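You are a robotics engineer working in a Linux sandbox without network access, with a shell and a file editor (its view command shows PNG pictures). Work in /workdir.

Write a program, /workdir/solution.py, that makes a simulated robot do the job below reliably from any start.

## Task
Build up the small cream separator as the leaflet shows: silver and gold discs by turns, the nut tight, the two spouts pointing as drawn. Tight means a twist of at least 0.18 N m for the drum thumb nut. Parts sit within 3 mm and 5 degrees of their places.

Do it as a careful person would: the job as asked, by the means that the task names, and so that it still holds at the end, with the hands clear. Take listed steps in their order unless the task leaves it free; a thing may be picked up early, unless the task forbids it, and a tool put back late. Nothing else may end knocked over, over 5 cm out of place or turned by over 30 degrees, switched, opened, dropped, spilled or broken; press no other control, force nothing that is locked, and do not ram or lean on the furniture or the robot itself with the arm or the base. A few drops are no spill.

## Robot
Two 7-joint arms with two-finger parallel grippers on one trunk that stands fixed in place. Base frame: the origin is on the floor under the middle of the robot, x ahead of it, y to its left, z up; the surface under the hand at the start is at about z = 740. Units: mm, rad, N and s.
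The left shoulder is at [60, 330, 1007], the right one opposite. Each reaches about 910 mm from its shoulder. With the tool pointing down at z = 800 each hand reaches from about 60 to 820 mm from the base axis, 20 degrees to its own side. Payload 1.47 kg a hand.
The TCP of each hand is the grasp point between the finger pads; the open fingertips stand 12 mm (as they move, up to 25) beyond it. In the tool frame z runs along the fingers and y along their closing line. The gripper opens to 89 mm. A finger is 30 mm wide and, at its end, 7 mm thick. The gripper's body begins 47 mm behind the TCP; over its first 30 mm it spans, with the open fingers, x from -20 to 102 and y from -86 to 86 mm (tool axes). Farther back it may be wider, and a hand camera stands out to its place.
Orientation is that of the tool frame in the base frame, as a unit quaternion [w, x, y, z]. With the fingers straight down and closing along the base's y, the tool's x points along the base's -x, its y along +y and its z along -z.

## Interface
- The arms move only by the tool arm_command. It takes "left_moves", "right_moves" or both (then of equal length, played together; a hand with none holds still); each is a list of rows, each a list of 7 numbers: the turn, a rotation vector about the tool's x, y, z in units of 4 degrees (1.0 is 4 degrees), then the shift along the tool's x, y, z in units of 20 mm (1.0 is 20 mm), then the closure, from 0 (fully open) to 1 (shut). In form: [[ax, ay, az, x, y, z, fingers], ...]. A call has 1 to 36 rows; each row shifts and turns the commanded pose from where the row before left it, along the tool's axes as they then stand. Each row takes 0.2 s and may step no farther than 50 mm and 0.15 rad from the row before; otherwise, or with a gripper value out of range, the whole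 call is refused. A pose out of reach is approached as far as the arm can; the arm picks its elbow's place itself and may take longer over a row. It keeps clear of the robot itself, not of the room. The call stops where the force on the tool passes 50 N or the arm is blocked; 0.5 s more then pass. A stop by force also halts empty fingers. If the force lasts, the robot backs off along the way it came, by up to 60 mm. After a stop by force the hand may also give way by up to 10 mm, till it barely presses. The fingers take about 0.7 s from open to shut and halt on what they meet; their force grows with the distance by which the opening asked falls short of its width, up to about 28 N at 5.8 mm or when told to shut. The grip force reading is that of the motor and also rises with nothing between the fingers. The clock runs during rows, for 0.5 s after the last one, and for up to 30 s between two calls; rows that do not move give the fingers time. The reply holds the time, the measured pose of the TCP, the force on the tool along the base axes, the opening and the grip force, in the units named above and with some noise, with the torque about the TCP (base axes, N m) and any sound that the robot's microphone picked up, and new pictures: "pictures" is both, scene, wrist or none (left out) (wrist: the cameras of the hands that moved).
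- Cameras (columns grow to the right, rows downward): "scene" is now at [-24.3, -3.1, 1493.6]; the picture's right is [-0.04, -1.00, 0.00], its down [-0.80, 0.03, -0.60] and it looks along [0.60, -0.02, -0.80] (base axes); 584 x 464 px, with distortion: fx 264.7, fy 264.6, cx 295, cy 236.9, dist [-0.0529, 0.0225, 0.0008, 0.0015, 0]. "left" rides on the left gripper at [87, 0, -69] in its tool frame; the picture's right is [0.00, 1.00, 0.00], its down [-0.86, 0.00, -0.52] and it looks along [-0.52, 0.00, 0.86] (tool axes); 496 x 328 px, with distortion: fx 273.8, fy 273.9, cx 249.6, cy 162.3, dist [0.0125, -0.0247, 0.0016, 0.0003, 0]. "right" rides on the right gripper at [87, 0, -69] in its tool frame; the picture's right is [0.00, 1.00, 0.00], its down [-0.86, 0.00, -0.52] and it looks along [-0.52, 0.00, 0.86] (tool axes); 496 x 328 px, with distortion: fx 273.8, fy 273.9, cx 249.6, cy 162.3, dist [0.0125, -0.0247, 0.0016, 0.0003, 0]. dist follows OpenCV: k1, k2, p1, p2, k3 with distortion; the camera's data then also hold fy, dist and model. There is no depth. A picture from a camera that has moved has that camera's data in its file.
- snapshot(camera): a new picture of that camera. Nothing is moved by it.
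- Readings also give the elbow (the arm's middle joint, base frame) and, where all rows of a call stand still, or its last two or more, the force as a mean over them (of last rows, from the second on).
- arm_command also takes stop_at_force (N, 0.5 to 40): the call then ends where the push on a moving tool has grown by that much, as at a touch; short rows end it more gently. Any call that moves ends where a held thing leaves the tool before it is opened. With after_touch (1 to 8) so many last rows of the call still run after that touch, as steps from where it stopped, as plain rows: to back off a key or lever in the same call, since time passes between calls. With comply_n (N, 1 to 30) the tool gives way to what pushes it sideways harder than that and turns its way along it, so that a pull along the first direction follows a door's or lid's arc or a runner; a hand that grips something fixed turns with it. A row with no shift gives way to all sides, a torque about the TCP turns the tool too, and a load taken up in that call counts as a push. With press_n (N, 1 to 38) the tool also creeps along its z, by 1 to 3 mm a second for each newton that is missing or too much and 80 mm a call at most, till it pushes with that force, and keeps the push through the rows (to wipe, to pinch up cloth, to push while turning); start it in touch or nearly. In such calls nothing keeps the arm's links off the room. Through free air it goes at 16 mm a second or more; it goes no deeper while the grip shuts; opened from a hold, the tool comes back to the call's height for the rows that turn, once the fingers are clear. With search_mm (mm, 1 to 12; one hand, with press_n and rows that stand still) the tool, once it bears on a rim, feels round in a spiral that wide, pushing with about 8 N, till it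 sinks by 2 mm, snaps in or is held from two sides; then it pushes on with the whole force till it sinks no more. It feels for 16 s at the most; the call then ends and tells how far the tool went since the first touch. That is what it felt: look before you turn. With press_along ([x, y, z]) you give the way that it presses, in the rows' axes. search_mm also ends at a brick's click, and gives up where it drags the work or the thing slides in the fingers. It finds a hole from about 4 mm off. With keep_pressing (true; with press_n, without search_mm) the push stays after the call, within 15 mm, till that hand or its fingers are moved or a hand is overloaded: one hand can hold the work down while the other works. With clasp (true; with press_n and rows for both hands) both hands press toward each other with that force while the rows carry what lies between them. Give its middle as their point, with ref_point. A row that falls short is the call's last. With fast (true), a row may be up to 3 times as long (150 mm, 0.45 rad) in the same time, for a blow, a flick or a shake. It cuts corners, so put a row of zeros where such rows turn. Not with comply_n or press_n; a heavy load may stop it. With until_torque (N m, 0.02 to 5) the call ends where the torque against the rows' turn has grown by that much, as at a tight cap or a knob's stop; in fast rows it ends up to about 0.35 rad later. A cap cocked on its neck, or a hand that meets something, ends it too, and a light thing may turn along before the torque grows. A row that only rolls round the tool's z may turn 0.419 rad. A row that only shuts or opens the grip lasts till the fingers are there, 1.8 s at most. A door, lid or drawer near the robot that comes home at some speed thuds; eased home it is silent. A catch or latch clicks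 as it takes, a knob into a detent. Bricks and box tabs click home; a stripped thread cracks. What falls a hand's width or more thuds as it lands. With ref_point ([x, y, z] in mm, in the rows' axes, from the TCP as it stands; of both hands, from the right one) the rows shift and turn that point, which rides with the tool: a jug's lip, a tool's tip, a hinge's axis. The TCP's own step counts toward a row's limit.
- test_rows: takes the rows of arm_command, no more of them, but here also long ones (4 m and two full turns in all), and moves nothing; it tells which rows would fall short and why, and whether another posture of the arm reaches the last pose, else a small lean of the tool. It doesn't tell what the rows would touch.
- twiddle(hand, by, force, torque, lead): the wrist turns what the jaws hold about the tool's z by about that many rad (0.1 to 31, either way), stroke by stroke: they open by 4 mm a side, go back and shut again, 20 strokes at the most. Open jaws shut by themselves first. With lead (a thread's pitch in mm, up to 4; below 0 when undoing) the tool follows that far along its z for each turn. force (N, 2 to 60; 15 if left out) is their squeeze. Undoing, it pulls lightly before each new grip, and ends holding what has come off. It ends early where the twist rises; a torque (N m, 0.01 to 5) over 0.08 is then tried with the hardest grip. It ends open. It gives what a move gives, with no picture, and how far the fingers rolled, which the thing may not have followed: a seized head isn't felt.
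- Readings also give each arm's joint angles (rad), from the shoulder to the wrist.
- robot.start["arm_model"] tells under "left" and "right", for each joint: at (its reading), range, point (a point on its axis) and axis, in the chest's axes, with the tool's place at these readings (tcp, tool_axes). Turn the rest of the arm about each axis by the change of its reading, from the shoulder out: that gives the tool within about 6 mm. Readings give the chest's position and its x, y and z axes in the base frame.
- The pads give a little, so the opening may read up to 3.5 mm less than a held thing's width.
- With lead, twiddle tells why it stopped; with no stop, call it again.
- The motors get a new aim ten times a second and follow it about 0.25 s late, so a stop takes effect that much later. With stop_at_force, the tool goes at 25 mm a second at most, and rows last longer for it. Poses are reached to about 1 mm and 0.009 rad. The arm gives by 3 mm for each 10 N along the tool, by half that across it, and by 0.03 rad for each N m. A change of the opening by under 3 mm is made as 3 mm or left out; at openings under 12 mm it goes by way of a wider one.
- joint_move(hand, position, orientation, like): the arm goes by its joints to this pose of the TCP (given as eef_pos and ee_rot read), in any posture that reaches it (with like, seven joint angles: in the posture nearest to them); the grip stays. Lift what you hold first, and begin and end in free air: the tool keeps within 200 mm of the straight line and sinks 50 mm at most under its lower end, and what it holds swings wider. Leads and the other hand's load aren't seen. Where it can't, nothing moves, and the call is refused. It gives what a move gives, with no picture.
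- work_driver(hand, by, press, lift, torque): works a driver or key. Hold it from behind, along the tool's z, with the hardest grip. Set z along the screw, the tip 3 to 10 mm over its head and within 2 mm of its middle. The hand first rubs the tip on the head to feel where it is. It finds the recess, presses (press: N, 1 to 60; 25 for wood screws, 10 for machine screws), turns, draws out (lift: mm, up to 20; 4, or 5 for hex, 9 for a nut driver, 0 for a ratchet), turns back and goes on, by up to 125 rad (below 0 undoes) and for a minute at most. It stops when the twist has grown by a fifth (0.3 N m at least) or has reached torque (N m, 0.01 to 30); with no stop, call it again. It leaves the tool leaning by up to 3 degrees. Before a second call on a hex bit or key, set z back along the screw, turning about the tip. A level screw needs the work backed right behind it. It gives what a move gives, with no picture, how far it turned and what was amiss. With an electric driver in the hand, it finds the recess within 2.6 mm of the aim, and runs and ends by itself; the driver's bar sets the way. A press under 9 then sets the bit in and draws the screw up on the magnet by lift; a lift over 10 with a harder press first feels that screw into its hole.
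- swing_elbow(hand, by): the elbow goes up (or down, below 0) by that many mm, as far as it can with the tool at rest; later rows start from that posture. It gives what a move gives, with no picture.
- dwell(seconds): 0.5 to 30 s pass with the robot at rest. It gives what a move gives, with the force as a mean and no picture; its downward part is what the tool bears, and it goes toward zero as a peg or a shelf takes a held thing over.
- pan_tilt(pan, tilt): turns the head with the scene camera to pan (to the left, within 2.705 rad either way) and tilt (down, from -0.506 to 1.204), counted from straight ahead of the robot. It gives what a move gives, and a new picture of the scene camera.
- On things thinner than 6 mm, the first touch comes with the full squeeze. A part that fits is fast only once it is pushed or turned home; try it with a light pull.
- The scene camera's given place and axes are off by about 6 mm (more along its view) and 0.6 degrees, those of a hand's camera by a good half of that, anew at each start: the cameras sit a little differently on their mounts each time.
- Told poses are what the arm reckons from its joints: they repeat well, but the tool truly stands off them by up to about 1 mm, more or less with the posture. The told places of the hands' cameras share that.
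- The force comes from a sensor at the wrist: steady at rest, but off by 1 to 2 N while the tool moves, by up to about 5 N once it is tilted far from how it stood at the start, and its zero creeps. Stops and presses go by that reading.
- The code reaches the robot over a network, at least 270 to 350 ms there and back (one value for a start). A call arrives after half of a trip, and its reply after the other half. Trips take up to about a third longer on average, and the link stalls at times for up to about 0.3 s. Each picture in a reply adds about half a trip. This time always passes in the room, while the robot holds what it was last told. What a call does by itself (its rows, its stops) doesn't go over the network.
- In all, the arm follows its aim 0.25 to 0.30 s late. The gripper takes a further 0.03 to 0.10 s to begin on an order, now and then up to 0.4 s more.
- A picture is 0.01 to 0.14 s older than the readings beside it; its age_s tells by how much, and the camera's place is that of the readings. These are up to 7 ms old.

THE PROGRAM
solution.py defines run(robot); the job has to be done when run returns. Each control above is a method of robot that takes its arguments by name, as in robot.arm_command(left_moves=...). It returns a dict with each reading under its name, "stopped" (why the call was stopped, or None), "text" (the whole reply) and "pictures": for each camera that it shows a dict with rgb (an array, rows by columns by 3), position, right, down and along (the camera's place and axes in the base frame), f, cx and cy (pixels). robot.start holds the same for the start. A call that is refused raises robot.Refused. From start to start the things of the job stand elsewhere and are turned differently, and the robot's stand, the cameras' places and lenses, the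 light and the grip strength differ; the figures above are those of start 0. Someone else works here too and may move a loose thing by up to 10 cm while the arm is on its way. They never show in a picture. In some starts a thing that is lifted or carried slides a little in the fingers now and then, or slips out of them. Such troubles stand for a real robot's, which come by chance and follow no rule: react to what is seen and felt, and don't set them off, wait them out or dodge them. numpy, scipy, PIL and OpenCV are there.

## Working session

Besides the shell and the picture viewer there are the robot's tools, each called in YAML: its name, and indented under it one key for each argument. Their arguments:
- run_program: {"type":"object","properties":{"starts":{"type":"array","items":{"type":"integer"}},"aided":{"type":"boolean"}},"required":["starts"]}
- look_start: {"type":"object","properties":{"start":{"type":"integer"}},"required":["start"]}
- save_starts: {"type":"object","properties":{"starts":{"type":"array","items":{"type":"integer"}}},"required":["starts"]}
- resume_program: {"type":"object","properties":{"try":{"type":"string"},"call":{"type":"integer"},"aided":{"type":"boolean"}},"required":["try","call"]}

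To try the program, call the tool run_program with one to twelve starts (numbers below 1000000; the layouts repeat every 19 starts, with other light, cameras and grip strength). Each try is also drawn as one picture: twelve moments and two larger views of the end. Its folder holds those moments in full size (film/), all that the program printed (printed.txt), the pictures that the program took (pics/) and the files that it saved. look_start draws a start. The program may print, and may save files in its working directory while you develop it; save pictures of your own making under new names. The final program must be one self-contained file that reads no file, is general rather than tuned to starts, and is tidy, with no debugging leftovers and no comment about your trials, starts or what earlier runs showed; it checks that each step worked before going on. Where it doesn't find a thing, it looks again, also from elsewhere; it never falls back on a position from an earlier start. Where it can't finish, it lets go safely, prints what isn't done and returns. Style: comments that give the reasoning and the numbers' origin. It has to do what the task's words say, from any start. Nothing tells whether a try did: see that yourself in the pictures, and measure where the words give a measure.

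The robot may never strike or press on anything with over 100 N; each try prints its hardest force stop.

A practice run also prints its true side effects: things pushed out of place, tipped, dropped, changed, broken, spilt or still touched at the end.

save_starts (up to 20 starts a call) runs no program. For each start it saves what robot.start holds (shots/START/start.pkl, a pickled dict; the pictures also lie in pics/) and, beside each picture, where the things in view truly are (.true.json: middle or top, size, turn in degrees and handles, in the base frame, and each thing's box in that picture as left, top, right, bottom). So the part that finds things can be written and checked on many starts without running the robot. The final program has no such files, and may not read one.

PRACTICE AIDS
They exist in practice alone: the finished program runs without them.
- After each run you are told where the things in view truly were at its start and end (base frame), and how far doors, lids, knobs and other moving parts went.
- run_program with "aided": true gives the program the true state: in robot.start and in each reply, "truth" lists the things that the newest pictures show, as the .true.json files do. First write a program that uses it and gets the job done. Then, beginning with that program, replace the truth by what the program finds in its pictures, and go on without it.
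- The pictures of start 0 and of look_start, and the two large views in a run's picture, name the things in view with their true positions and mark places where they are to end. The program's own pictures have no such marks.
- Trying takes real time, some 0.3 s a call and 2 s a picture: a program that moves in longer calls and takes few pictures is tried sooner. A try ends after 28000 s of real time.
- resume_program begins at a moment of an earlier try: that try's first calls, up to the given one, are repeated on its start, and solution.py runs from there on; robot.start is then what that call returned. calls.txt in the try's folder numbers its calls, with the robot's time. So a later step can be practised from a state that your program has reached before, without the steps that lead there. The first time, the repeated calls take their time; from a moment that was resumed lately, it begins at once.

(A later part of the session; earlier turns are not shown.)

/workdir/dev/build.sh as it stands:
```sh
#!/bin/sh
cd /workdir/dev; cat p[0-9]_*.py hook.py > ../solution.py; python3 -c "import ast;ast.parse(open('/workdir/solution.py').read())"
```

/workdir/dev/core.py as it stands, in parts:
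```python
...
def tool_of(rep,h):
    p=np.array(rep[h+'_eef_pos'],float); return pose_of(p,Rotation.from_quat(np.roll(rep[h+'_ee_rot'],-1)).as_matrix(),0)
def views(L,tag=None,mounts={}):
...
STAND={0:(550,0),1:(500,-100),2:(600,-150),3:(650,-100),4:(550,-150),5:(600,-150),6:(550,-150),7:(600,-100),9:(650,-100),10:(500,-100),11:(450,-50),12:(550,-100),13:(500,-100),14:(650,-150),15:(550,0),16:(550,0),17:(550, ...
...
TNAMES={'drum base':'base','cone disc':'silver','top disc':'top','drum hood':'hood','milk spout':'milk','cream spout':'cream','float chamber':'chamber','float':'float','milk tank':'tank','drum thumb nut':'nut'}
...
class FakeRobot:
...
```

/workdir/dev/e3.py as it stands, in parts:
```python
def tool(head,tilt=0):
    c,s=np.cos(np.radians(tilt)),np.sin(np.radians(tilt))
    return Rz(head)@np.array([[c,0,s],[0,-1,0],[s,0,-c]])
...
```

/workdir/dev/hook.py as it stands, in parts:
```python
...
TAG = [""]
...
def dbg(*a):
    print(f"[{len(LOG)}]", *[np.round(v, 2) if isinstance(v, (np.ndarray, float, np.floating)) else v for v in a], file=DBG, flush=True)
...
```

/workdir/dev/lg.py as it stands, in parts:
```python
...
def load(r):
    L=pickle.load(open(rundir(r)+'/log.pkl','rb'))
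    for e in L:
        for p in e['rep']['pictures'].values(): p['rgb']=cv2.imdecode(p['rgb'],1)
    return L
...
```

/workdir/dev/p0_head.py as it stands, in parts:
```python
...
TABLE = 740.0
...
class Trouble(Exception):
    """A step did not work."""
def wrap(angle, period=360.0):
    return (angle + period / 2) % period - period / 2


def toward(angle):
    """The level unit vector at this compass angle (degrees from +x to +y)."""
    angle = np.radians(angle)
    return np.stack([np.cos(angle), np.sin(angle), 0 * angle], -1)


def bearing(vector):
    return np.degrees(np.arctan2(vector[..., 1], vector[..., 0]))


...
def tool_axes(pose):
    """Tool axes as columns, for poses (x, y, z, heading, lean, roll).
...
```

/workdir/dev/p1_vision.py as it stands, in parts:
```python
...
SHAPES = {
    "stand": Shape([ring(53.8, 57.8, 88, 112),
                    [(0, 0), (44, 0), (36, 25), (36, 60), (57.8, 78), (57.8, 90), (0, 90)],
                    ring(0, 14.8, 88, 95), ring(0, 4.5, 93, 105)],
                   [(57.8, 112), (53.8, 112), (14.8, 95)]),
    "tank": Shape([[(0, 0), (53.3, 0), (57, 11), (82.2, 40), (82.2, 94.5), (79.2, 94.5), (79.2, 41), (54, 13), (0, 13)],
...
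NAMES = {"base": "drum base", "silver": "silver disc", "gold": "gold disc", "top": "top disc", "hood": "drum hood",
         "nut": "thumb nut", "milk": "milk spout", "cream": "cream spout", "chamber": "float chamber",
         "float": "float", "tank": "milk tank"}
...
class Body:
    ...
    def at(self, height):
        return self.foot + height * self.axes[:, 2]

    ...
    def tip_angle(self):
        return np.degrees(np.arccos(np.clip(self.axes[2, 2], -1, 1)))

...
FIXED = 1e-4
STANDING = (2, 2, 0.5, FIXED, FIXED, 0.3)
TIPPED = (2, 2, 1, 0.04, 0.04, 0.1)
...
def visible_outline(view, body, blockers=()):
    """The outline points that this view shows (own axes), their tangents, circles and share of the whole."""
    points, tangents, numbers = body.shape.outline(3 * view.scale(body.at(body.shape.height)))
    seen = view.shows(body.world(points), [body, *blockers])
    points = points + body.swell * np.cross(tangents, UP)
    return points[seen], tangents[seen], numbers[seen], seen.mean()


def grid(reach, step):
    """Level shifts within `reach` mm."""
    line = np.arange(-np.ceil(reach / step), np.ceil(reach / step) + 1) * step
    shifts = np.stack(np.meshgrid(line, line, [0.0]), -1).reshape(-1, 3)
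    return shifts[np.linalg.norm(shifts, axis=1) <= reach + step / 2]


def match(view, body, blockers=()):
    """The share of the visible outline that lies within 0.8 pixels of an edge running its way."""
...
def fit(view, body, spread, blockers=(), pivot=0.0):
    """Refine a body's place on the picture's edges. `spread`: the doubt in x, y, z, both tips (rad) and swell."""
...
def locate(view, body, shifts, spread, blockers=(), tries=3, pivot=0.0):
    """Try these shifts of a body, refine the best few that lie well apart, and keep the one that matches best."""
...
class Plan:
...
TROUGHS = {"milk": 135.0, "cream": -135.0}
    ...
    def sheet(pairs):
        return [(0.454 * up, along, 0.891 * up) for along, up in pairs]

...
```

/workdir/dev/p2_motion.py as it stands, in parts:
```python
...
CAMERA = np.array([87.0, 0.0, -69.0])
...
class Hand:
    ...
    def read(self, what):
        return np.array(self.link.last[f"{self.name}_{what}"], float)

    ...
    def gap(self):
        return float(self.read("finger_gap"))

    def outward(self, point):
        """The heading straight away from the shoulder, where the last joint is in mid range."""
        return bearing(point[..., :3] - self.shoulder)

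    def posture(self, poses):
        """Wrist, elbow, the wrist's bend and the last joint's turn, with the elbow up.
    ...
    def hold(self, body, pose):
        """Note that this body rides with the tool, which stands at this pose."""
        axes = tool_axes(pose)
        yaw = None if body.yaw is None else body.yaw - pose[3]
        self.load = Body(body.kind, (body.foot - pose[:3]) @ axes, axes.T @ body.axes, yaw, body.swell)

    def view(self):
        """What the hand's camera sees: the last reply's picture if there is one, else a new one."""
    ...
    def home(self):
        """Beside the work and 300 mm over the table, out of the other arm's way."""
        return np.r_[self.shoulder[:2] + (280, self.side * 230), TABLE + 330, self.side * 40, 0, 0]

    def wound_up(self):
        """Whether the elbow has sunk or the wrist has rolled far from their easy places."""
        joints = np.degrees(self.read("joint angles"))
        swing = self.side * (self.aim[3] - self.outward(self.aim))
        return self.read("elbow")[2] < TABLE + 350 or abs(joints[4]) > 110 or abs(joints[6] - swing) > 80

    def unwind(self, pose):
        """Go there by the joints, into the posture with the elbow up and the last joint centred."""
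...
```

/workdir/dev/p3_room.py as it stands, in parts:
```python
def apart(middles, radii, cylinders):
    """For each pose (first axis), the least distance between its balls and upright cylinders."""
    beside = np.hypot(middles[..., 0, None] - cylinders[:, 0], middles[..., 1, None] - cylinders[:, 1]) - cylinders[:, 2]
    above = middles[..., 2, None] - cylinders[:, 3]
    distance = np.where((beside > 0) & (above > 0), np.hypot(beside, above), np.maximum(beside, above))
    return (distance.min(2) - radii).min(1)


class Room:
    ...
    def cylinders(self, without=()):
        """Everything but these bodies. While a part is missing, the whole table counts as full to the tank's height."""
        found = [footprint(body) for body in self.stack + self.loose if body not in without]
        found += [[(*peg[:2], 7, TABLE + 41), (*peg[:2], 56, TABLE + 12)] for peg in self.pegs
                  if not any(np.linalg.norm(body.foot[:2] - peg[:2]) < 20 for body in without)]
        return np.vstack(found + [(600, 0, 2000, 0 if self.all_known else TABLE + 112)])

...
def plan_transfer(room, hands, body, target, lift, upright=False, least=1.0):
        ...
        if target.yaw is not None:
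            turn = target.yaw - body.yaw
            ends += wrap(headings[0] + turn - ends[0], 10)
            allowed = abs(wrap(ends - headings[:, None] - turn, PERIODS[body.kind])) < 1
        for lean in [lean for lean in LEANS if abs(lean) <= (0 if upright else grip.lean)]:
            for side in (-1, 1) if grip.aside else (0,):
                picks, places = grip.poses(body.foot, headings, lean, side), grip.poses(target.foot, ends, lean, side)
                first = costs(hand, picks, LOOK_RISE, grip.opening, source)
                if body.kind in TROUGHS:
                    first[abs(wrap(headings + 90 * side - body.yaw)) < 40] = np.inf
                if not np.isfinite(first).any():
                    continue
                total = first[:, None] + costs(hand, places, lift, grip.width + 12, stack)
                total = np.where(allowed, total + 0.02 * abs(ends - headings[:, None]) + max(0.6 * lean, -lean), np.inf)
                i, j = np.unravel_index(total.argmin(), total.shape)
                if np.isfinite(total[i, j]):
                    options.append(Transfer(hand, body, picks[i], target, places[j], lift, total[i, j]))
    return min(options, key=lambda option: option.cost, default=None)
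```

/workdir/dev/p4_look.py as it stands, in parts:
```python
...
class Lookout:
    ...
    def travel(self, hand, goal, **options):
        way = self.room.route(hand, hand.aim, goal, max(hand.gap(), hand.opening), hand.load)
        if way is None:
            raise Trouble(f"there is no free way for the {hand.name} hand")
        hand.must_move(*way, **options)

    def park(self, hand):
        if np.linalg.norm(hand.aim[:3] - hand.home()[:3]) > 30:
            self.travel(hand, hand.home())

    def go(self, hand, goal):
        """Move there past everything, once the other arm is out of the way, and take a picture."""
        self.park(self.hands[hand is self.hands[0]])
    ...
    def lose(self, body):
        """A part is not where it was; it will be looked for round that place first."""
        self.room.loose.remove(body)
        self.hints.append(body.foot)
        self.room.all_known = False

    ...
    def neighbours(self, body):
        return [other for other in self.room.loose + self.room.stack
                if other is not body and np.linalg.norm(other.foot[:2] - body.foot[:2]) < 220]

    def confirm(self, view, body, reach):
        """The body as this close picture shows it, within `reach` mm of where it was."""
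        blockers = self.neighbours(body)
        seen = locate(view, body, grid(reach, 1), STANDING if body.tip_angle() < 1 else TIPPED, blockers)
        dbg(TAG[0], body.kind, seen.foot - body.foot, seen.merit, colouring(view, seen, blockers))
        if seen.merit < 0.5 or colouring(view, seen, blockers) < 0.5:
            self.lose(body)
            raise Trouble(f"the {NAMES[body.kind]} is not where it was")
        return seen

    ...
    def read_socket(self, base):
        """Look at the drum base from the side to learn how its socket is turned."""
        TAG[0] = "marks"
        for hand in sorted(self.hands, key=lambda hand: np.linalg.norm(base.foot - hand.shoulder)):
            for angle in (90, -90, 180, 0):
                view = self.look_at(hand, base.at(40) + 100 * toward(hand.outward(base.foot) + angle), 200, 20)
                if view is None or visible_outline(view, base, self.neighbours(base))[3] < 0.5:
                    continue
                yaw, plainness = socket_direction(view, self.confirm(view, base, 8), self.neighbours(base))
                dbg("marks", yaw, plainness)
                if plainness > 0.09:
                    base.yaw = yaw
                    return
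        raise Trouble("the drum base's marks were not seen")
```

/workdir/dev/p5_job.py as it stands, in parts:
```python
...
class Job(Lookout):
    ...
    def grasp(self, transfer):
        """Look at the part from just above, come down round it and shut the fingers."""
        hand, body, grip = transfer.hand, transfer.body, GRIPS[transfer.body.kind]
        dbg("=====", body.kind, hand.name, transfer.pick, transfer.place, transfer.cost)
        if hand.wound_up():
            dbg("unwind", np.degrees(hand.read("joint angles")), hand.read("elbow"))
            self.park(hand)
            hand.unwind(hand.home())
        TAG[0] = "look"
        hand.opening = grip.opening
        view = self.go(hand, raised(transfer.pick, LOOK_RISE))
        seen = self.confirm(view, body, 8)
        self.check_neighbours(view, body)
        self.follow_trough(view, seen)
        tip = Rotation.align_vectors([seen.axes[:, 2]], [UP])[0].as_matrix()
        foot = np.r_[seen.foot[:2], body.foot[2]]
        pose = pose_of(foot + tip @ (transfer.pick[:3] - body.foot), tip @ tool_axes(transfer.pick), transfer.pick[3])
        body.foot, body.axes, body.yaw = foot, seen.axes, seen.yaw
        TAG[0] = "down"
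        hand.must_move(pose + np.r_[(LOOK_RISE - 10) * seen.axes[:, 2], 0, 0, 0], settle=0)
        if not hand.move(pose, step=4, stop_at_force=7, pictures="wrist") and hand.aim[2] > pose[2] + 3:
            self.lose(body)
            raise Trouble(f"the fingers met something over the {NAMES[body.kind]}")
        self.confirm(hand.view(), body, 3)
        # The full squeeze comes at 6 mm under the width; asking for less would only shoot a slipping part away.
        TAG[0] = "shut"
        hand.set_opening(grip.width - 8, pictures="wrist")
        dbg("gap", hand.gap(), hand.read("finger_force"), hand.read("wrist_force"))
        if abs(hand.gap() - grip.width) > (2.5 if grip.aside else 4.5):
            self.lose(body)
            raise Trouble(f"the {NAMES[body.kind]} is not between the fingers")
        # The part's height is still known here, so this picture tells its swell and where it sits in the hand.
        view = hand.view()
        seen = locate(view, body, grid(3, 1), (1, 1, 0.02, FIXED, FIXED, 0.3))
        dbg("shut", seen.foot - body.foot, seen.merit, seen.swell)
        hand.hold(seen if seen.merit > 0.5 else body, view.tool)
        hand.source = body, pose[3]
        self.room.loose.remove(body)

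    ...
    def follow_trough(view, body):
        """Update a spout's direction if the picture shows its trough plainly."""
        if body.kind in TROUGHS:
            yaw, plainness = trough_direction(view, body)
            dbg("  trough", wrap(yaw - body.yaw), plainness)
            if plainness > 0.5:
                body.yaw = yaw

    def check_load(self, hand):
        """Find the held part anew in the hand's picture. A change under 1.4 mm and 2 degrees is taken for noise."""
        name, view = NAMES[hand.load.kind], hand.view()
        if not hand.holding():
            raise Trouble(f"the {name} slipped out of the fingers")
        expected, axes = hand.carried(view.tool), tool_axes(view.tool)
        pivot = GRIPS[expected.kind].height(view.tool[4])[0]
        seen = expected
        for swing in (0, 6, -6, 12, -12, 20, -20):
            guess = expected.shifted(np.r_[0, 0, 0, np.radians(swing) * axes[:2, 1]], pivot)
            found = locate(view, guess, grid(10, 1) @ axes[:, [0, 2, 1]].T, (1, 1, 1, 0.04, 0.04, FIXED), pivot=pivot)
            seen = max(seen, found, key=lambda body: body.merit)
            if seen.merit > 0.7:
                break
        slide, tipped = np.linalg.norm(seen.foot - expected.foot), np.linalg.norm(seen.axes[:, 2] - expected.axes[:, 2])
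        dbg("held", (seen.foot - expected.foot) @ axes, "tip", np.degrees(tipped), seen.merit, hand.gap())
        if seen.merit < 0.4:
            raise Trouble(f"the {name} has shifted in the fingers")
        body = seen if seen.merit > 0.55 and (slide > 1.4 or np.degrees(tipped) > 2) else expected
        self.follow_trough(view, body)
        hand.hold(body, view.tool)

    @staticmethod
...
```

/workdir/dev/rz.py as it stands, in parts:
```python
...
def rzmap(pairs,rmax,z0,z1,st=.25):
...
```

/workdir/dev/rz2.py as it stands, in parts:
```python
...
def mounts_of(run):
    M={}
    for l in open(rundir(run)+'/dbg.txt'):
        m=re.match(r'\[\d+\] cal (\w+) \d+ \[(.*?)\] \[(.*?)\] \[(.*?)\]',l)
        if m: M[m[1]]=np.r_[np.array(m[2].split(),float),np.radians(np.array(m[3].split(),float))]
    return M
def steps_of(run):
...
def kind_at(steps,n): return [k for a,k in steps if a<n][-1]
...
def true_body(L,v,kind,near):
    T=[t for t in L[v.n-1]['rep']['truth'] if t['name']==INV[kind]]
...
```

```bash
cd /workdir/dev; python3 -c "
from core import *
s=FakeRobot(0).start
for k in ('left','right'):
    m=s['arm_model'][k]; print(k); 
    for a in m: print(a, np.round(np.array(m[a]),2).tolist())
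"; cat kin.py; sed -n 245,280p p1_vision.py
```

```text
left
at [-0.85, -0.35, 0.53, 2.13, 0.18, 1.32, 2.76]
range [[-3.05, 3.05], [-2.02, 2.06], [-3.05, 3.05], [-0.05, 3.16], [-3.05, 3.05], [-1.66, 3.11], [-3.05, 3.05]]
point [[60.0, 330.0, 0.0], [60.0, 330.0, 0.0], [-6.3, 254.9, 275.3], [41.8, 269.1, 290.8], [371.8, 388.6, 280.3], [371.8, 388.6, 280.3], [442.2, 417.3, 183.2]]
axis [[0.0, 0.0, -1.0], [-0.75, 0.66, 0.0], [0.23, 0.26, -0.94], [-0.33, 0.93, 0.17], [-0.9, -0.37, 0.25], [-0.38, 0.93, -0.0], [0.0, 0.0, 1.0]]
import numpy as np, pickle
from scipy.spatial.transform import Rotation as Rot
def rod(a,t):
    K=np.array([[0,-a[2],a[1]],[a[2],0,-a[0]],[-a[1],a[0],0]]); return np.eye(3)+np.sin(t)*K+(1-np.cos(t))*K@K
class Arm:
    def __init__(s,start,h):
        m=start['arm_model'][h]; C=np.array(start['chest axes'],float).T; o=np.array(start['chest position'],float)
        s.q0=np.array(m['at']); s.lim=np.array(m['range']); s.P=np.array(m['point'])@C.T+o; s.A=np.array(m['axis'])@C.T
        s.A/=np.linalg.norm(s.A,axis=1)[:,None]
        s.tcp=C@m['tcp']+o; s.T=C@np.array(m['tool_axes']).T
    def fk(s,q):
        R=np.eye(3); t=np.zeros(3); P=[];A=[]
        for i in range(7):
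            P.append(R@s.P[i]+t); A.append(R@s.A[i]); Q=rod(s.A[i],q[i]-s.q0[i]); t=t+R@(s.P[i]-Q@s.P[i]); R=R@Q
        return R@s.tcp+t,R@s.T,np.array(P),np.array(A)
if __name__=='__main__':
    np.set_printoptions(precision=2,suppress=True,linewidth=200)
    for st in (0,14):
      d=pickle.load(open(f'../shots/{st}/start.pkl','rb'))
      for h in ('left','right'):
        a=Arm(d,h); p,R,P,A=a.fk(np.zeros(7)); print(h,p,R.T.ravel()); print(np.c_[P,A])
    for q4 in (0,.2,.35,.5,.7,1,1.5,2,2.5,3):
        p,R,P,A=a.fk([0,0,0,q4,0,0,0]); print(q4,np.linalg.norm(P[4]-P[0]))
TIPPED = (2, 2, 1, 0.04, 0.04, 0.1)


def solve(misses, values, spread, scale):
    """Two rounds of robust Gauss-Newton; `spread` is how far each value is expected to be from zero."""
    for _ in range(2):
        miss = misses(values)
        slopes = np.stack([misses(values + 1e-3 * probe) - miss for probe in np.diag(spread)], 1) * 1e3
        weights = 1 / (1 + (miss / scale) ** 2)
        normal = slopes.T @ (slopes * weights[:, None]) + np.eye(len(values))
        values = values - spread * np.linalg.solve(normal, slopes.T @ (miss * weights) + values / spread)
    return values


def visible_outline(view, body, blockers=()):
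    """The outline points that this view shows (own axes), their tangents, circles and share of the whole."""
    points, tangents, numbers = body.shape.outline(3 * view.scale(body.at(body.shape.height)))
    seen = view.shows(body.world(points), [body, *blockers])
    points = points + body.swell * np.cross(tangents, UP)
    return points[seen], tangents[seen], numbers[seen], seen.mean()


def grid(reach, step):
    """Level shifts within `reach` mm."""
    line = np.arange(-np.ceil(reach / step), np.ceil(reach / step) + 1) * step
    shifts = np.stack(np.meshgrid(line, line, [0.0]), -1).reshape(-1, 3)
    return shifts[np.linalg.norm(shifts, axis=1) <= reach + step / 2]


def match(view, body, blockers=()):
    """The share of the visible outline that lies within 0.8 pixels of an edge running its way."""
    points, tangents, numbers, share = visible_outline(view, body, blockers)
    if share < 0.15:
        return 0.0
    points, tangents = body.world(points), tangents @ body.axes.T
    found, normals, strength = view.edges(points, tangents, 1.5)Traceback (most recent call last):
    return bound(*args, **kwds)
numpy._core._exceptions._UFuncOutputCastingError: Cannot cast ufunc 'multiply' output from dtype('float64') to dtype('bool') with casting rule 'same_kind'

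During handling of the above exception, another exception occurred:

Traceback (most recent call last):
  File "<string>", line 6, in <module>
    for a in m: print(a, np.round(np.array(m[a]),2).tolist())
                         ~~~~~~~~^^^^^^^^^^^^^^^^^^
numpy._core._exceptions._UFuncOutputCastingError: Cannot cast ufunc 'multiply' output from dtype('float64') to dtype('bool') with casting rule 'same_kind'
```

```bash
cd /workdir/dev; sed -n 1,34p ../runs/011_start11/dbg.txt | cut -c1-200; grep -h "\] down \|\] look " ../runs/011_start*/dbg.txt | awk '{k=$2" "$3; m=$(NF-1); c=$NF; if(!(k in a)||m<a[k])a[k]=m; if(!(k in b)||c<b[k])b[k]=c; n[k]++} END{for(k in a)print k,n[k],a[k],b[k]}' | sort; python3 lg.py 11:11 28-30 1.3 2
```

```text
[3] scene [449.18 -52.38 740.01] 0.81 (array([ 657., -328.,  740.]), np.float64(7.0))
[10] cal right 6 [ 1.1  -1.12  3.24] [-0.33  0.11  0.02] [449.63 -49.66 739.3 ] 0.78
[22] cal left 6 [ 1.04  1.31 11.14] [-0.01 -0.12 -0.04] [450.13 -50.27 739.81] 0.93
[24] crank 0.5
[24]   stock tank [694. 202. 740.] 0.87
[24]   stock milk [ 286. -190.  740.] 0.98
[24]   stock cream [ 445. -248.  740.] 0.99
[24]   stock chamber [ 343. -487.  740.] 0.89
[24]   stock hood [519. 136. 740.] 0.97
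[24]   stock base [355. -29. 740.] 0.94
[24]   stock top [347. 365. 762.] 0.98
[24]   stock silver [293. 176. 762.] 1.0
[24]   stock silver [363. 279. 762.] 0.99
[24]   stock silver [275. 264. 762.] 0.92
[24]   stock gold [379. 192. 762.] 0.97
[24]   stock float [ 565. -443.  740.] 0.98
[24]   stock nut [387.  57. 740.] 1.0
[24] search ['gold'] [380. 300. 740.] 60
[25]   stock gold [261. 349. 762.] 1.0
[27] marks base [-1.49  2.38  0.13] 0.87 0.93
[27] marks 52.0 0.16
[27] ===== base right [355.02 -28.51 809.19   5.62   0.     0.  ] [450.13 -50.27 904.02  44.12   0.     0.  ] -52.85
[28] look base [-1.79  2.5  -0.02] 0.92 0.95
[30] down base [0. 0. 0.] 0.0 0.0
[30] TROUBLE the drum base is not where it was
[35] search ['base'] [353.23 -26.01 740.  ] 0
[36]   stock base [353. -26. 740.] 0.98
[37] marks base [ 1.01 -0.03  0.01] 0.86 0.92
[37] marks 52.0 0.15
[37] ===== base right [352.81 -26.3  809.22   6.05   0.     0.  ] [450.13 -50.27 904.02  44.55   0.     0.  ] -52.82
[38] look base [ 0.37  0.28 -0.02] 0.9 0.97
[40] down base [0. 0. 0.] 0.0 0.0
[40] TROUBLE the drum base is not where it was
[45] search ['base'] [353.18 -26.01 740.  ] 0
down base 11 0.0 0.0
down chamber 4 0.93 0.94
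down cream 4 0.96 0.9
down float 20 0.47 0.14
down gold 11 0.89 0.83
down hood 6 0.7 0.85
down milk 4 0.93 1.0
down nut 11 0.98 0.09
down silver 15 0.89 0.85
down tank 2 0.5 1.0
down top 6 0.93 0.7
look base 12 0.22 0.0
look chamber 4 0.93 0.95
look cream 4 0.93 1.0
look float 20 0.7 1.0
look gold 11 0.93 0.93
look hood 6 0.95 0.98
look milk 4 0.88 0.99
look nut 11 0.98 0.99
look silver 15 0.93 0.75
look tank 2 0.89 1.0
look top 6 0.88 0.93
```

View /workdir/tmp/a.png

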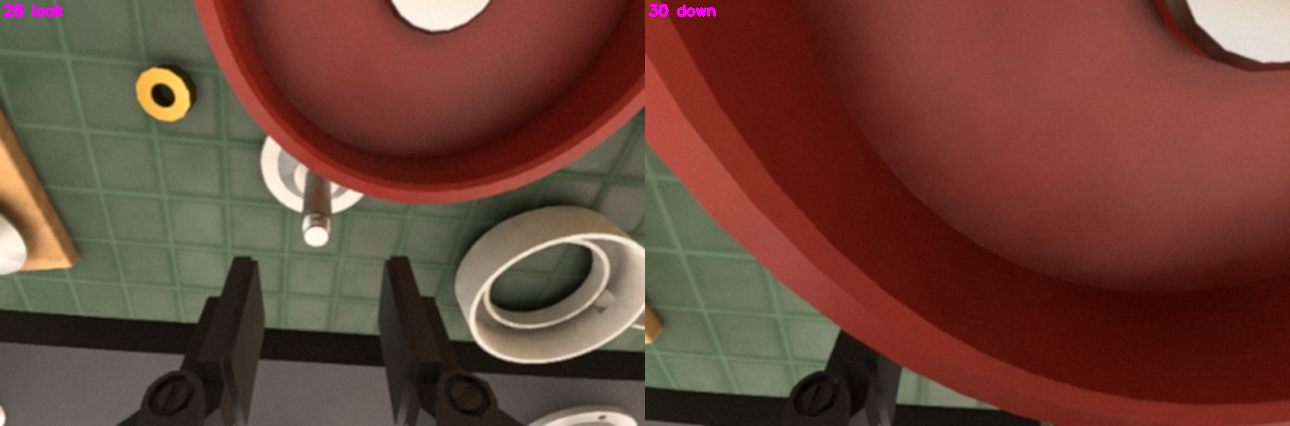

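```bash
cd /workdir/dev; sed -n 178,196p ../runs/011_start9/dbg.txt | cut -c1-200; python3 lg.py 11:9 228-236 1.3 3 120,60,380,328; python3 -c "
from core import *
L=load('11:9')
for n in range(228,240):
    e=L[n-1]
    for t in e['rep'].get('truth',[]):
        if t['name']=='float': print(n,e['tag'],t['centre'],t['tilt'],t['foot_top_z'], e['rep'].get('right_eef_pos'))
"
```

```text
[221] held [-1.71 -0.04  1.59] tip 0.41 0.95 5.6
[222] held [ 0.21 -0.03  0.23] tip 0.22 0.97 5.6
[225] placed 0.46 [0.7 0.3 0.1] 5.6
[228] check chamber [0.29 0.28 1.  ] tip 0.12 0.92 1.0
[228] ===== float right [ 756.61 -506.78  779.58  -14.25    8.      0.  ] [ 651.24 -100.23  962.64   21.23    8.      0.  ] -49.91
[229] look float [ 1.88 -1.47 -0.01] 0.74 1.0
[231] down float [ 0.68 -0.06 -0.02] 0.63 0.54
[232] gap 14.0 18.3 [0.7 0.3 0. ]
[232] shut [ 0.36  0.03 -0.  ] 0.44 0.16
[233] held [ 4.49 -0.54  2.05] tip 19.08 0.74 14.0
[234]   SHORT ['right hand out of reach, approached as far as the arm can: row 11 (row 11: the arm is stretched; short by 23.0 mm and 0.017 rad)']
[234] TROUBLE the right hand stopped short (out of reach)
[236]   SHORT ['right hand out of reach, approached as far as the arm can: row 4 (row 4: the arm is stretched; short by 11.0 mm and 0.017 rad)']
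[244] search ['float'] [ 758.   -508.14  740.  ] 0
[245]   stock float [ 717. -373.  740.] 0.77
[245] ===== float right [ 716.72 -372.71  777.72   -3.73    0.      0.  ] [ 650.78 -100.41  960.8    21.23    0.      0.  ] -55.66
[246] look float [0.94 0.1  0.01] 0.87 1.0
[248] down float [ 0.58 -0.28 -0.05] 0.56 0.45
[248] TROUBLE the float is not where it was
228 check [758.0, -508.0, 752.0] 0 [740.0, 764.0] [660.9, -96.2, 1041.9]
229 look [758.0, -508.0, 752.0] 0 [740.0, 764.0] [757.1, -506.5, 844.5]
230 down [758.0, -508.0, 752.0] 0 [740.0, 764.0] [758.5, -508.0, 834.3]
231 down [758.0, -508.0, 752.0] 0 [740.0, 764.0] [759.4, -507.9, 779.1]
232 shut [758.0, -508.0, 752.0] 0 [740.0, 764.0] [759.4, -507.9, 779.2]
233 lift [758.0, -508.0, 782.0] 0 [770.0, 794.0] [759.4, -508.5, 809.0]
234 hover [705.0, -316.0, 1024.0] 9 [1008.0, 1040.0] [711.2, -316.0, 1050.9]
235 recover [706.0, -316.0, 1024.0] 9 [1008.0, 1040.0] [711.5, -316.1, 1051.0]
236 recover [720.0, -373.0, 957.0] 11 [940.0, 974.0] [727.1, -373.2, 983.9]
237 recover [718.0, -373.0, 867.0] 12 [850.0, 884.0] [724.5, -373.6, 892.9]
238 recover [716.0, -373.0, 777.0] 12 [760.0, 794.0] [722.7, -372.9, 803.3]
239 recover [716.0, -373.0, 767.0] 12 [750.0, 784.0] [722.8, -373.1, 793.1]
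```

View /workdir/tmp/a.png

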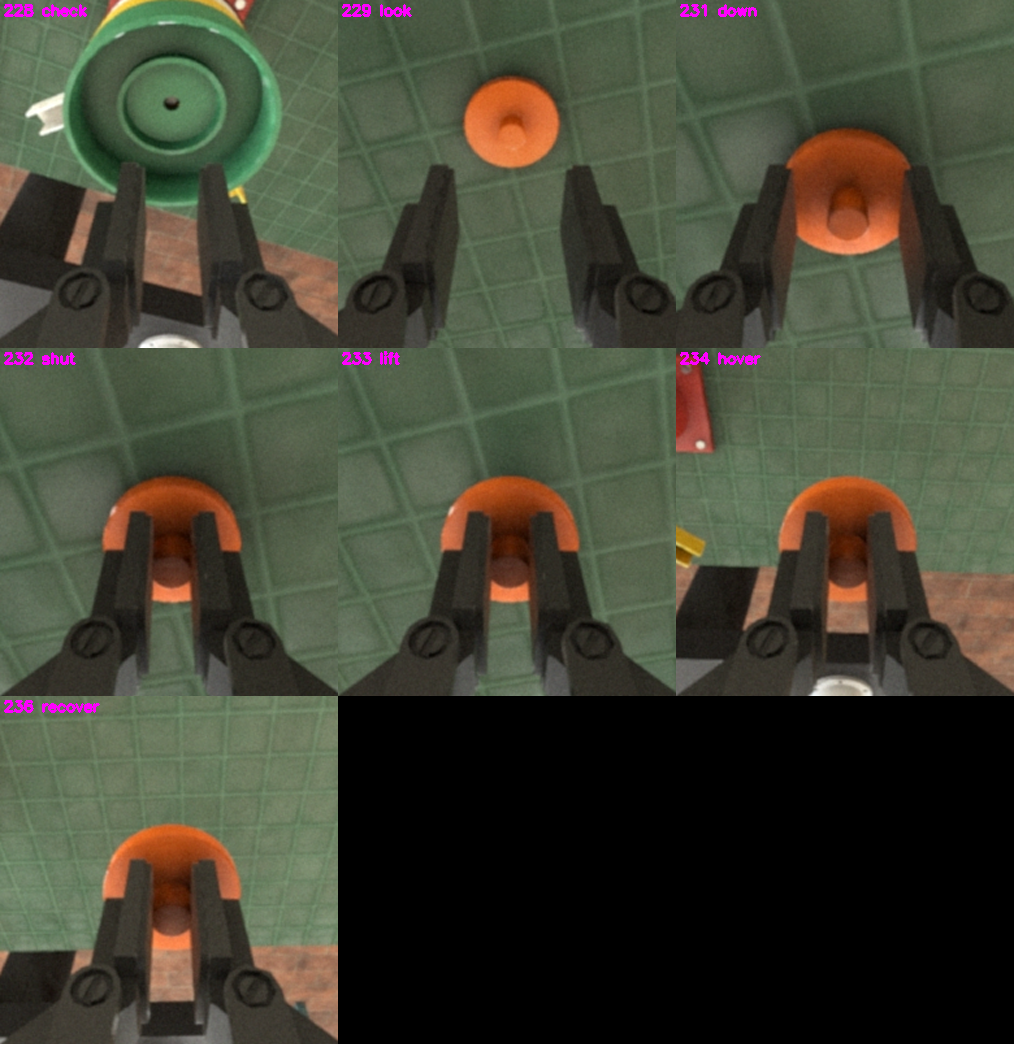

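```bash
cd /workdir/dev; grep -A16 "===== milk\|===== cream" ../runs/011_start6/dbg.txt | cut -c1-170 | head -40; grep "crank" ../runs/011_start*/dbg.txt; python3 - <<'E'
from core import *
for s in (1,2,6,9):
    L=load(f'11:{s}'); last={}
    for e in L:
        for t in e['rep'].get('truth',[]):
            if 'spout' in t['name']:
                v=(t['yaw'])
                if last.get(t['name'])!=v: print(e['n'],e['tag'],t['name'][:5],v,end=' | ')
                last[t['name']]=v
    print()
E
```

```text
[159] ===== milk right [ 412.58 -413.28  788.81   -4.67    0.      0.  ] [ 563.35 -202.    893.04   14.58    0.      0.  ] -56.4
[160] look milk [ 4.61 -2.12 -0.54] 0.97 1.0
[160]   trough -0.5 0.7
[162] down milk [ 0.15 -0.09 -0.72] 0.98 1.0
[163] gap 5.7 26.6 [ 0.3 -0.5  0.1]
[163] shut [ 3.64 -0.75 -0.  ] 0.94 -0.01
[164] held [ 0.2  -0.19  0.39] tip 0.15 0.95 5.7
[164]   trough -1.5 0.23
[165] held [0.26 0.1  0.26] tip 0.17 0.94 5.7
[165]   trough 7.87 0.3
[166] held [0.22 0.26 0.67] tip 0.2 0.95 5.7
[166]   trough 7.87 0.3
[169] placed 0.59 [ 0.  -0.4  0.2] 5.7
[172] check milk [-1.13 -0.06 -0.83] tip 0.22 0.98 1.0
[172]   trough -2.75 1.0
[172] ===== cream right [ 690.61 -346.63  788.75  -54.68    0.      0.  ] [ 523.31 -101.99  923.04   29.07    0.      0.  ] -51.34
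[173] look cream [ 3.84 -1.48 -0.32] 0.98 1.0
[173]   trough 1.25 0.71
[175] down cream [ 0.26 -0.35 -0.53] 0.99 1.0
[176] gap 5.7 26.8 [ 0.3 -0.7  0.5]
[176] shut [ 2.34 -0.47 -0.  ] 0.98 -0.03
[177] held [-0.13 -0.   -0.3 ] tip 0.05 0.98 5.7
[177]   trough -131.5 0.2
[178] held [ 0.85  0.61 -0.1 ] tip 0.09 0.94 5.7
[178]   trough 1.33 0.14
[179] held [0.99 0.33 0.09] tip 0.11 0.95 5.7
[179]   trough 1.08 0.12
[182] placed 0.53 [ 0.3 -0.5  0.5] 5.7
[185] check cream [ 1.62 -0.7  -0.21] tip 0.36 1.0 1.0
[185]   trough 0.75 0.36
[186] check cream [ 1.72 -0.09  0.32] tip 0.28 1.0 1.0
[186]   trough 0.75 0.75
../runs/011_start1/dbg.txt:[24] crank 0.0
../runs/011_start11/dbg.txt:[24] crank 0.5
../runs/011_start2/dbg.txt:[24] crank 0.0
../runs/011_start4/dbg.txt:[24] crank 0.0
../runs/011_start6/dbg.txt:[24] crank 0.0
../runs/011_start9/dbg.txt:[24] crank 0.0
1  milk  140.0 | 1  cream 118.0 | 183 shut milk  139.0 | 185 hover milk  135.0 | 186 place milk  134.0 | 188 place milk  132.0 | 196 shut cream 117.0 | 198 hover cream -135.0 | 202 place milk  133.0 | 
1  milk  80.0 | 1  cream -93.0 | 173 hover milk  135.0 | 184 shut cream -94.0 | 186 hover cream -135.0 | 188 place cream -136.0 | 
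1  milk  116.0 | 1  cream 143.0 | 163 shut milk  113.0 | 165 hover milk  133.0 | 176 shut cream 144.0 | 178 hover cream -133.0 | 181 place cream -134.0 | 196 place cream -133.0 | 
1  milk  165.0 | 1  cream 131.0 | 194 hover milk  135.0 | 205 shut cream 129.0 | 207 hover cream -133.0 | 
```

```bash
cd /workdir/dev; cat > f1.py <<'E'
from rz2 import *
V=[]
for run in ['11:1','11:2','11:6','11:9']:
    L=load(run); M=mounts_of(run); S=steps_of(run)
    for v in views(L,None,M):
        tag=L[v.n-1]['tag']
        if tag in('look','down','shut') and v.cam!='scene' and kind_at(S,v.n)=='float':
            b=true_body(L,v,'float',v.tool[:3])
            if b is not None and np.linalg.norm(b.foot-v.tool[:3])<200: V.append((tag,v,b))
for circ in ([(24.6,10),(6.7,24)],[(24.6,10),(24.6,0),(6.7,24)],[(24.6,10),(24.6,0.5),(6.7,24),(6.7,10)]):
    SHAPES['float'].circles=np.array(circ,float); R={}
    for tag,v,b in V:
        f=locate(v,b,grid(3,1),STANDING); R.setdefault(tag,[]).append(np.r_[f.merit,np.linalg.norm((f.foot-b.foot)[:2])])
    print(circ,{k:(np.mean(r,0),np.min(r,0)[0]) for k,r in R.items()})
p=[(v,fit(v,b,STANDING)) for t,v,b in V]
sheet([rzmap(p,29,-3,30)],'/workdir/tmp/a.png',1)
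E
python3 f1.py
```

```text
[(24.6, 10), (6.7, 24)] {'look': (array([0.78, 0.94]), np.float64(0.703416149068323)), 'down': (array([0.79, 1.07]), np.float64(0.5040106951871658)), 'shut': (array([0.76, 1.02]), np.float64(0.5665380906460945))}
[(24.6, 10), (24.6, 0), (6.7, 24)] {'look': (array([0.76, 0.94]), np.float64(0.6432912575970079)), 'down': (array([0.62, 0.86]), np.float64(0.4575408084629396)), 'shut': (array([0.7 , 0.74]), np.float64(0.6080822572931611))}
[(24.6, 10), (24.6, 0.5), (6.7, 24), (6.7, 10)] {'look': (array([0.78, 0.94]), np.float64(0.6280027453671928)), 'down': (array([0.65, 0.86]), np.float64(0.4518438057040998)), 'shut': (array([0.57, 0.69]), np.float64(0.5407772697776232))}
[(24.75, 9.5, 0.56), (6.25, 23.5, 0.54), (6.75, 11.5, 0.41), (4.0, 5.0, 0.35)]
```

View /workdir/tmp/a.png

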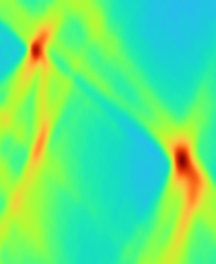

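```bash
cd /workdir/dev; for s in 1 9; do grep -A16 "===== milk\|===== cream" ../runs/011_start$s/dbg.txt | cut -c1-150 | grep -v "gap\|down"; done
```

```text
[179] ===== milk right [ 404.62 -380.99  788.9    29.33    0.      0.  ] [ 521.74 -149.28  892.79   24.58    0.      0.  ] -54.13
[180] look milk [ 1.7   1.12 -0.08] 0.97 1.0
[180]   trough -0.25 0.7
[183] shut [ 0.87  0.49 -0.  ] 0.99 0.33
[184] held [-0.17 -0.05  0.14] tip 0.15 0.97 5.6
[184]   trough 170.75 0.12
[185] held [0.65 0.19 3.59] tip 1.27 0.96 5.6
[185]   trough 23.73 0.27
[186] held [ 0.08 -0.29  0.14] tip 0.12 0.96 5.6
[186]   trough 22.22 0.27
[189] placed 0.98 [ 1.  -0.1  0.4] 5.6
[192] check milk [-1.89  1.07  1.9 ] tip 0.44 0.89 0.99
[192]   trough -2.5 1.0
[192] ===== cream right [ 636.78 -284.5   788.84  -67.34    0.      0.  ] [464.14 -58.4  922.79  40.16   0.     0.  ] -49.1
[193] look cream [ 1.41 -0.04  0.41] 0.98 1.0
[193]   trough -0.5 0.46
[196] shut [0.5  1.22 0.  ] 1.0 0.43
[197] held [-0.32  0.2   0.19] tip 0.1 1.0 5.6
[197]   trough 39.66 0.05
[198] held [0.4  0.4  0.01] tip 0.13 0.96 5.6
[198]   trough 174.11 0.02
[199] held [ 0.65  0.57 -0.04] tip 0.16 0.97 5.6
[199]   trough 172.11 0.02
[202] placed 0.5 [0.7 0.1 0.3] 5.6
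[205] check cream [0.48 0.23 1.6 ] tip 0.15 0.99 1.0
[205]   trough -0.5 0.46
[205] ===== chamber right [ 335.97 -563.77  793.82  -41.78    0.      0.  ] [ 515.62 -151.64  957.79   17.65    0.      0.  ] -55.89
[206] look chamber [ 0.25 -1.47  0.42] 1.0 0.95
[188] ===== milk right [ 599.28 -358.94  788.83   41.34    0.      0.  ] [ 662.15 -153.51  892.85   12.09    0.      0.  ] -53.02
[189] look milk [-0.2  -0.44 -0.32] 0.88 1.0
[189]   trough 0.0 0.7
[192] shut [ 1.68 -0.41 -0.  ] 0.88 -0.08
[193] held [-0.52 -0.1  -0.14] tip 0.15 0.91 4.8
[193]   trough 0.75 0.29
[194] held [-0.09  0.06 -0.1 ] tip 0.17 0.86 4.8
[194]   trough 40.8 0.27
[195] held [-0.2   0.16  0.21] tip 0.29 0.83 4.8
[195]   trough 0.55 0.3
[198] placed 0.92 [0.3 0.4 0.1] 4.8
[201] check milk [-1.98 -0.05  1.36] tip 0.28 0.88 1.0
[201]   trough 0.25 0.95
[201] ===== cream right [ 719.76 -353.72  788.78  -81.25    0.      0.  ] [ 664.83 -152.86  922.85   15.      0.      0.  ] -49.14
[202] look cream [ 0.49 -0.31 -0.03] 0.93 1.0
[202]   trough 1.5 0.86
[205] shut [-1.39 -2.95 -0.  ] 0.95 -0.07
[206] held [ 0.01 -0.11 -0.07] tip 0.19 0.92 5.2
[206]   trough -52.0 0.07
[207] held [-0.69  0.28  2.22] tip 1.41 0.9 4.8
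[207]   trough 177.1 0.07
[208] held [ 0.02  0.18 -0.13] tip 0.1 0.95 4.8
[208]   trough 176.1 0.05
[211] placed 0.68 [ 0.6  0.6 -0.1] 4.8
[214] check cream [-1.04  0.54  0.84] tip 0.29 0.93 1.0
[214]   trough -113.0 0.29
[215] check cream [-0.87 -0.04  0.84] tip 0.17 0.91 1.0
[215]   trough 1.25 0.75
```

```bash
cd /workdir/dev; cat > fin.py <<'E'
from rz2 import *
np.set_printoptions(precision=1,suppress=True)
for run in sys.argv[1:]:
    L=load(run); s=int(run.split(':')[1]); c=np.array(STAND[s%19]); last={}
    for e in L:
        for t in e['rep'].get('truth',[]):
            if t['name'] in TNAMES and t['name']!='cone disc': last[t['name']]=t
    o=[]
    for n,t in last.items():
        f=np.array(t['centre'][:2],float)
        if 'spout' in n: f-=33*toward(t['yaw'])[:2]
        if np.linalg.norm(f-c)<20: o.append(f"{TNAMES[n]} {f-c} z{t['foot_top_z'][0]-740:.0f}"+(f" y{t['yaw']:.0f}" if 'spout' in n or 'base' in n else '')+(f" t{t['tilt']}" if t['tilt'] else ''))
    print(run,' | '.join(o))
E
python3 fin.py 11:1 11:2 11:6 11:9 10:1 10:2 10:3 10:7 10:9; python3 -c "
from core import *
L=load('11:1')
for n in range(180,192):
    e=L[n-1]
    for t in e['rep'].get('truth',[]):
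        if t['name']=='milk spout': print(n,e['tag'],t['centre'],t['yaw'],t['tilt'],t['foot_top_z'], e['rep'].get('right_eef_pos'),np.round(tool_of(e['rep'],'right')[3:],1),e['rep']['right_wrist_force'],e['rep']['stopped'])
"; cat ../runs/011_start6/printed.txt | tail -5; ls ../runs/011_start6/
```

```text
11:1 base [1. 0.] z95 y-180 | top [0. 0.] z130 | hood [0. 0.] z103 | milk [-0.5  0.9] z104 y133 | cream [0.3 0.3] z134 y-135 | chamber [ 0. -1.] z164 | nut [1. 0.] z163
11:2 base [0. 0.] z95 y-92 | top [0. 0.] z130 | hood [0. 1.] z103 | milk [1.3 0.7] z104 y135 | cream [0.7 0.9] z134 y-136 | chamber [ 0. -1.] z164 | nut [0. 0.] z163
11:6 base [0. 1.] z95 y-1 | top [0. 1.] z130 | hood [0. 1.] z103 | milk [ 0.5 -0.1] z104 y133 | cream [0.5 0.1] z134 y-133 | chamber [0. 0.] z164 | float [2. 0.] z183 | tank [1. 0.] z201 | nut [0. 0.] z163
11:9 base [-1.  0.] z95 y-179 | top [0. 1.] z130 | hood [0. 0.] z103 | milk [-1.7 -0.3] z104 y135 | cream [-0.5  1.1] z134 y-133 | chamber [-1.  0.] z164 | nut [-1.  0.] z163
10:1 base [1. 0.] z95 y-179
10:2 base [0. 1.] z95 y-90 | top [0. 1.] z129 | hood [-1.  1.] z103 | milk [ 0.7 -0.9] z104 y136 | cream [1.5 0.1] z134 y-138 | chamber [1. 0.] z164 | float [2. 1.] z183 | tank [ 0. -1.] z201
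10:3 base [0. 0.] z95 y-8 | top [0. 0.] z130 | hood [1. 1.] z103 | milk [1.9 0.3] z104 y134 | cream [0.3 0.3] z134 y-135 | chamber [0. 0.] z164 | float [-1.  1.] z183 | tank [0. 1.] z201 | nut [0. 0.] z163
10:7 base [0. 0.] z95 y-8 | top [1. 0.] z129 | hood [-1.  0.] z103 | milk [-0.3 -0.9] z104 y136 | cream [ 0.1 -1.5] z134 y-137 | chamber [1. 0.] z164 | float [2. 1.] z183 | tank [0. 0.] z201 | nut [0. 0.] z164
10:9 base [0. 0.] z95 y179 | top [ 0. -1.] z129
180 look [354.0, -312.0, 759.0] 140.0 0 [740.0, 778.0] [404.2, -380.8, 853.2] [29.2 -0.1  0.3] [0.4, -0.3, 0.4] None
181 down [354.0, -312.0, 759.0] 140.0 0 [740.0, 778.0] [406.3, -379.9, 843.1] [29.2 -0.1  0.3] [0.7, -0.3, 0.4] None
182 down [354.0, -312.0, 759.0] 140.0 0 [740.0, 778.0] [406.7, -379.5, 788.2] [29.2  0.1  0.3] [0.5, 0.0, 0.2] None
183 shut [355.0, -311.0, 759.0] 139.0 0 [740.0, 778.0] [406.8, -379.6, 788.3] [29.2  0.1  0.2] [0.2, -0.1, 0.3] None
184 lift [355.0, -311.0, 789.0] 139.0 0 [770.0, 808.0] [406.8, -379.7, 818.5] [29.2  0.1  0.2] [0.5, -0.2, -0.6] None
185 hover [475.0, -76.0, 952.0] 135.0 2 [930.0, 973.0] [521.6, -148.5, 985.0] [25.   0.2  0.1] [0.5, -0.1, -0.3] None
186 place [475.0, -77.0, 942.0] 134.0 0 [922.0, 961.0] [522.6, -148.8, 974.5] [25.  -1.5  0.3] [0.5, -0.1, -0.4] None
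187 place [475.0, -77.0, 939.0] 134.0 0 [920.0, 959.0] [522.6, -148.6, 972.4] [25.  -1.5  0.3] [0.4, 0.0, -0.3] None
188 place [477.0, -76.0, 876.0] 132.0 1 [856.0, 896.0] [523.5, -148.6, 909.9] [24.9 -1.5  0.3] [0.5, -0.1, -0.4] None
189 place [477.0, -75.0, 863.0] 132.0 0 [844.0, 882.0] [523.3, -147.6, 896.2] [25.  -1.5  0.5] [1.0, -0.1, 0.4] stopped in row 12 (right hand): the force on the tool changed by as much as was asked; the commanded pose now lies on the row's line, as far along as the tool got
190 release [477.0, -75.0, 863.0] 132.0 0 [844.0, 882.0] [523.2, -147.6, 896.1] [25.  -1.5  0.5] [0.6, -0.1, 0.2] None
191 release [477.0, -75.0, 863.0] 132.0 0 [844.0, 882.0] [522.6, -148.0, 936.1] [25.  -1.5  0.5] [0.6, -0.1, 0.1] None
Trouble: the float is not where it was.
Trouble: the milk tank is not where it was.
The separator is built up.
calls 244 cpu 69.0
calls.txt
dbg.txt
film
film.png
log.pkl
pics
printed.txt
solution.py
```

```bash
cd /workdir/dev; python3 - <<'E'
import re
def sub(f,a,b):
    s=open(f).read(); assert s.count(a)==1,(f,a,s.count(a)); open(f,'w').write(s.replace(a,b))
sub('p2_motion.py','''        """Whether the elbow has sunk or the wrist has rolled far from their easy places."""
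        joints = np.degrees(self.read("joint angles"))
        swing = self.side * (self.aim[3] - self.outward(self.aim))
        return self.read("elbow")[2] < TABLE + 350 or abs(joints[4]) > 110 or abs(joints[6] - swing) > 80
''','''        """Whether the arm has drifted far from the elbow-up posture on which all reach is reckoned."""
        joints = np.degrees(self.read("joint angles"))
        strayed = np.linalg.norm(self.read("elbow") - self.posture(self.aim[None])[1][0])
        return strayed > 90 or abs(joints[0] + self.side * self.outward(self.aim)) > 75 or abs(joints[4]) > 100
''')
sub('p2_motion.py','''axes.T @ body.axes, yaw, body.swell)
''','''axes.T @ body.axes, yaw, body.swell)
        self.load.merit = body.merit
''')
sub('p4_look.py','''            self.travel(hand, hand.home())
''','''            self.travel(hand, hand.home())
        if hand.wound_up():
            hand.unwind(hand.home())
''')
sub('p4_look.py','''    def confirm(self, view, body, reach):
        """The body as this close picture shows it, within `reach` mm of where it was."""
        blockers = self.neighbours(body)
        seen = locate(view, body, grid(reach, 1), STANDING if body.tip_angle() < 1 else TIPPED, blockers)
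''','''    def confirm(self, view, body):
        """The body as this close picture shows it, within 8 mm of where it was."""
        blockers = self.neighbours(body)
        seen = locate(view, body, grid(8, 1), STANDING if body.tip_angle() < 1 else TIPPED, blockers)
''')
sub('p4_look.py','self.confirm(view, base, 8)','self.confirm(view, base)')
sub('p5_job.py','''            self.park(hand)
            hand.unwind(hand.home())
        TAG[0] = "look"''','''            self.park(hand)
        TAG[0] = "look"''')
sub('p5_job.py','self.confirm(view, body, 8)','self.confirm(view, body)')
sub('p5_job.py','''        self.confirm(hand.view(), body, 3)
''','''        # In the hand's shade colours fade, so only the edges tell whether the part is still there.
        view, blockers = hand.view(), self.neighbours(body)
        merit = locate(view, body, grid(3, 1), STANDING, blockers).merit
        dbg("down", merit, visible_outline(view, body, blockers)[3])
        if merit < 0.3 < visible_outline(view, body, blockers)[3]:
            self.lose(body)
            raise Trouble(f"the {NAMES[body.kind]} has gone from under the hand")
''')
sub('p5_job.py','''        seen = locate(view, body, grid(3, 1), (1, 1, 0.02, FIXED, FIXED, 0.3))
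        dbg("shut", seen.foot - body.foot, seen.merit, seen.swell)
        hand.hold(seen if seen.merit > 0.5 else body, view.tool)
''','''        seen = locate(view, body, grid(5, 1), (1, 1, 0.02, FIXED, FIXED, 0.3), blockers)
        dbg("shut", seen.foot - body.foot, seen.merit, seen.swell)
        if body.kind in TROUGHS:
            # The wall has flats; settling on one, the pads swing the spout about themselves by up to 4 degrees.
            seen.yaw += wrap(bearing(seen.foot - view.tool[:3]) - bearing(body.foot - view.tool[:3]))
        hand.hold(seen if seen.merit > 0.45 else body, view.tool)
        hand.load.merit = max(seen.merit, 0.5)
''')
sub('p5_job.py','''        """Find the held part anew in the hand's picture. A change under 1.4 mm and 2 degrees is taken for noise."""
''','''        """Find the held part anew in the hand's picture, judging by how well it matched when it was taken.

        A change under 1.4 mm and 2 degrees, or one that matches hardly better, is taken for noise.
        """
''')
sub('p5_job.py','''        seen = expected
        for swing''','''        seen, usual = expected, hand.load.merit
        expected.merit = match(view, expected)
        for swing''')
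sub('p5_job.py','''            if seen.merit > 0.7:
                break''','''            if seen.merit > 0.8 * usual:
                break''')
sub('p5_job.py','''seen.merit, hand.gap())
        if seen.merit < 0.4:
            raise Trouble(f"the {name} has shifted in the fingers")
        body = seen if seen.merit > 0.55 and (slide > 1.4 or np.degrees(tipped) > 2) else expected
        self.follow_trough(view, body)
        hand.hold(body, view.tool)
''','''seen.merit, expected.merit, usual, hand.gap())
        if seen.merit < 0.45 * usual:
            raise Trouble(f"the {name} has shifted in the fingers")
        moved = seen.merit > max(0.6 * usual, expected.merit + 0.15) and (slide > 1.4 or np.degrees(tipped) > 2)
        body = seen if moved else expected
        self.follow_trough(view, body)
        hand.hold(body, view.tool)
        hand.load.merit = usual
''')
sub('p2_motion.py','''        self.load.merit = body.merit
''','')
sub('p3_room.py','''                if body.kind in TROUGHS:
                    first[''','''                # The camera should see the part past its neighbours.
                eyes = picks[:, :3] + tool_axes(picks) @ CAMERA
                sight = np.linspace(eyes, np.tile(body.at(body.shape.height), (len(eyes), 1)), 7, axis=1)
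                first += 30 * (apart(sight, 6, room.cylinders(source)) < 0)
                if body.kind in TROUGHS:
                    first[''')
E
grep -n "def dry\|import\|for " dry.py | head; timeout 550 python3 dry.py 2>&1 | tail -22 | cut -c1-220; ./build.sh
```

```text
1:from core import *
2:import sys,time
6:    discs=[b for b in room.loose if b.kind=='silver']
7:    for b in discs[1::2]: b.kind='gold'
8:    for b in room.loose:
11:    room.pegs=[b.foot for b in room.loose if b.foot[2]>750]; room.all_known=True; job.ground=[b.foot for b in room.loose]
12:    for h in job.hands: h.aim=h.home()
21:  for s in map(int,sys.argv[1:]):
23:    for kind,seat in STEPS:
```

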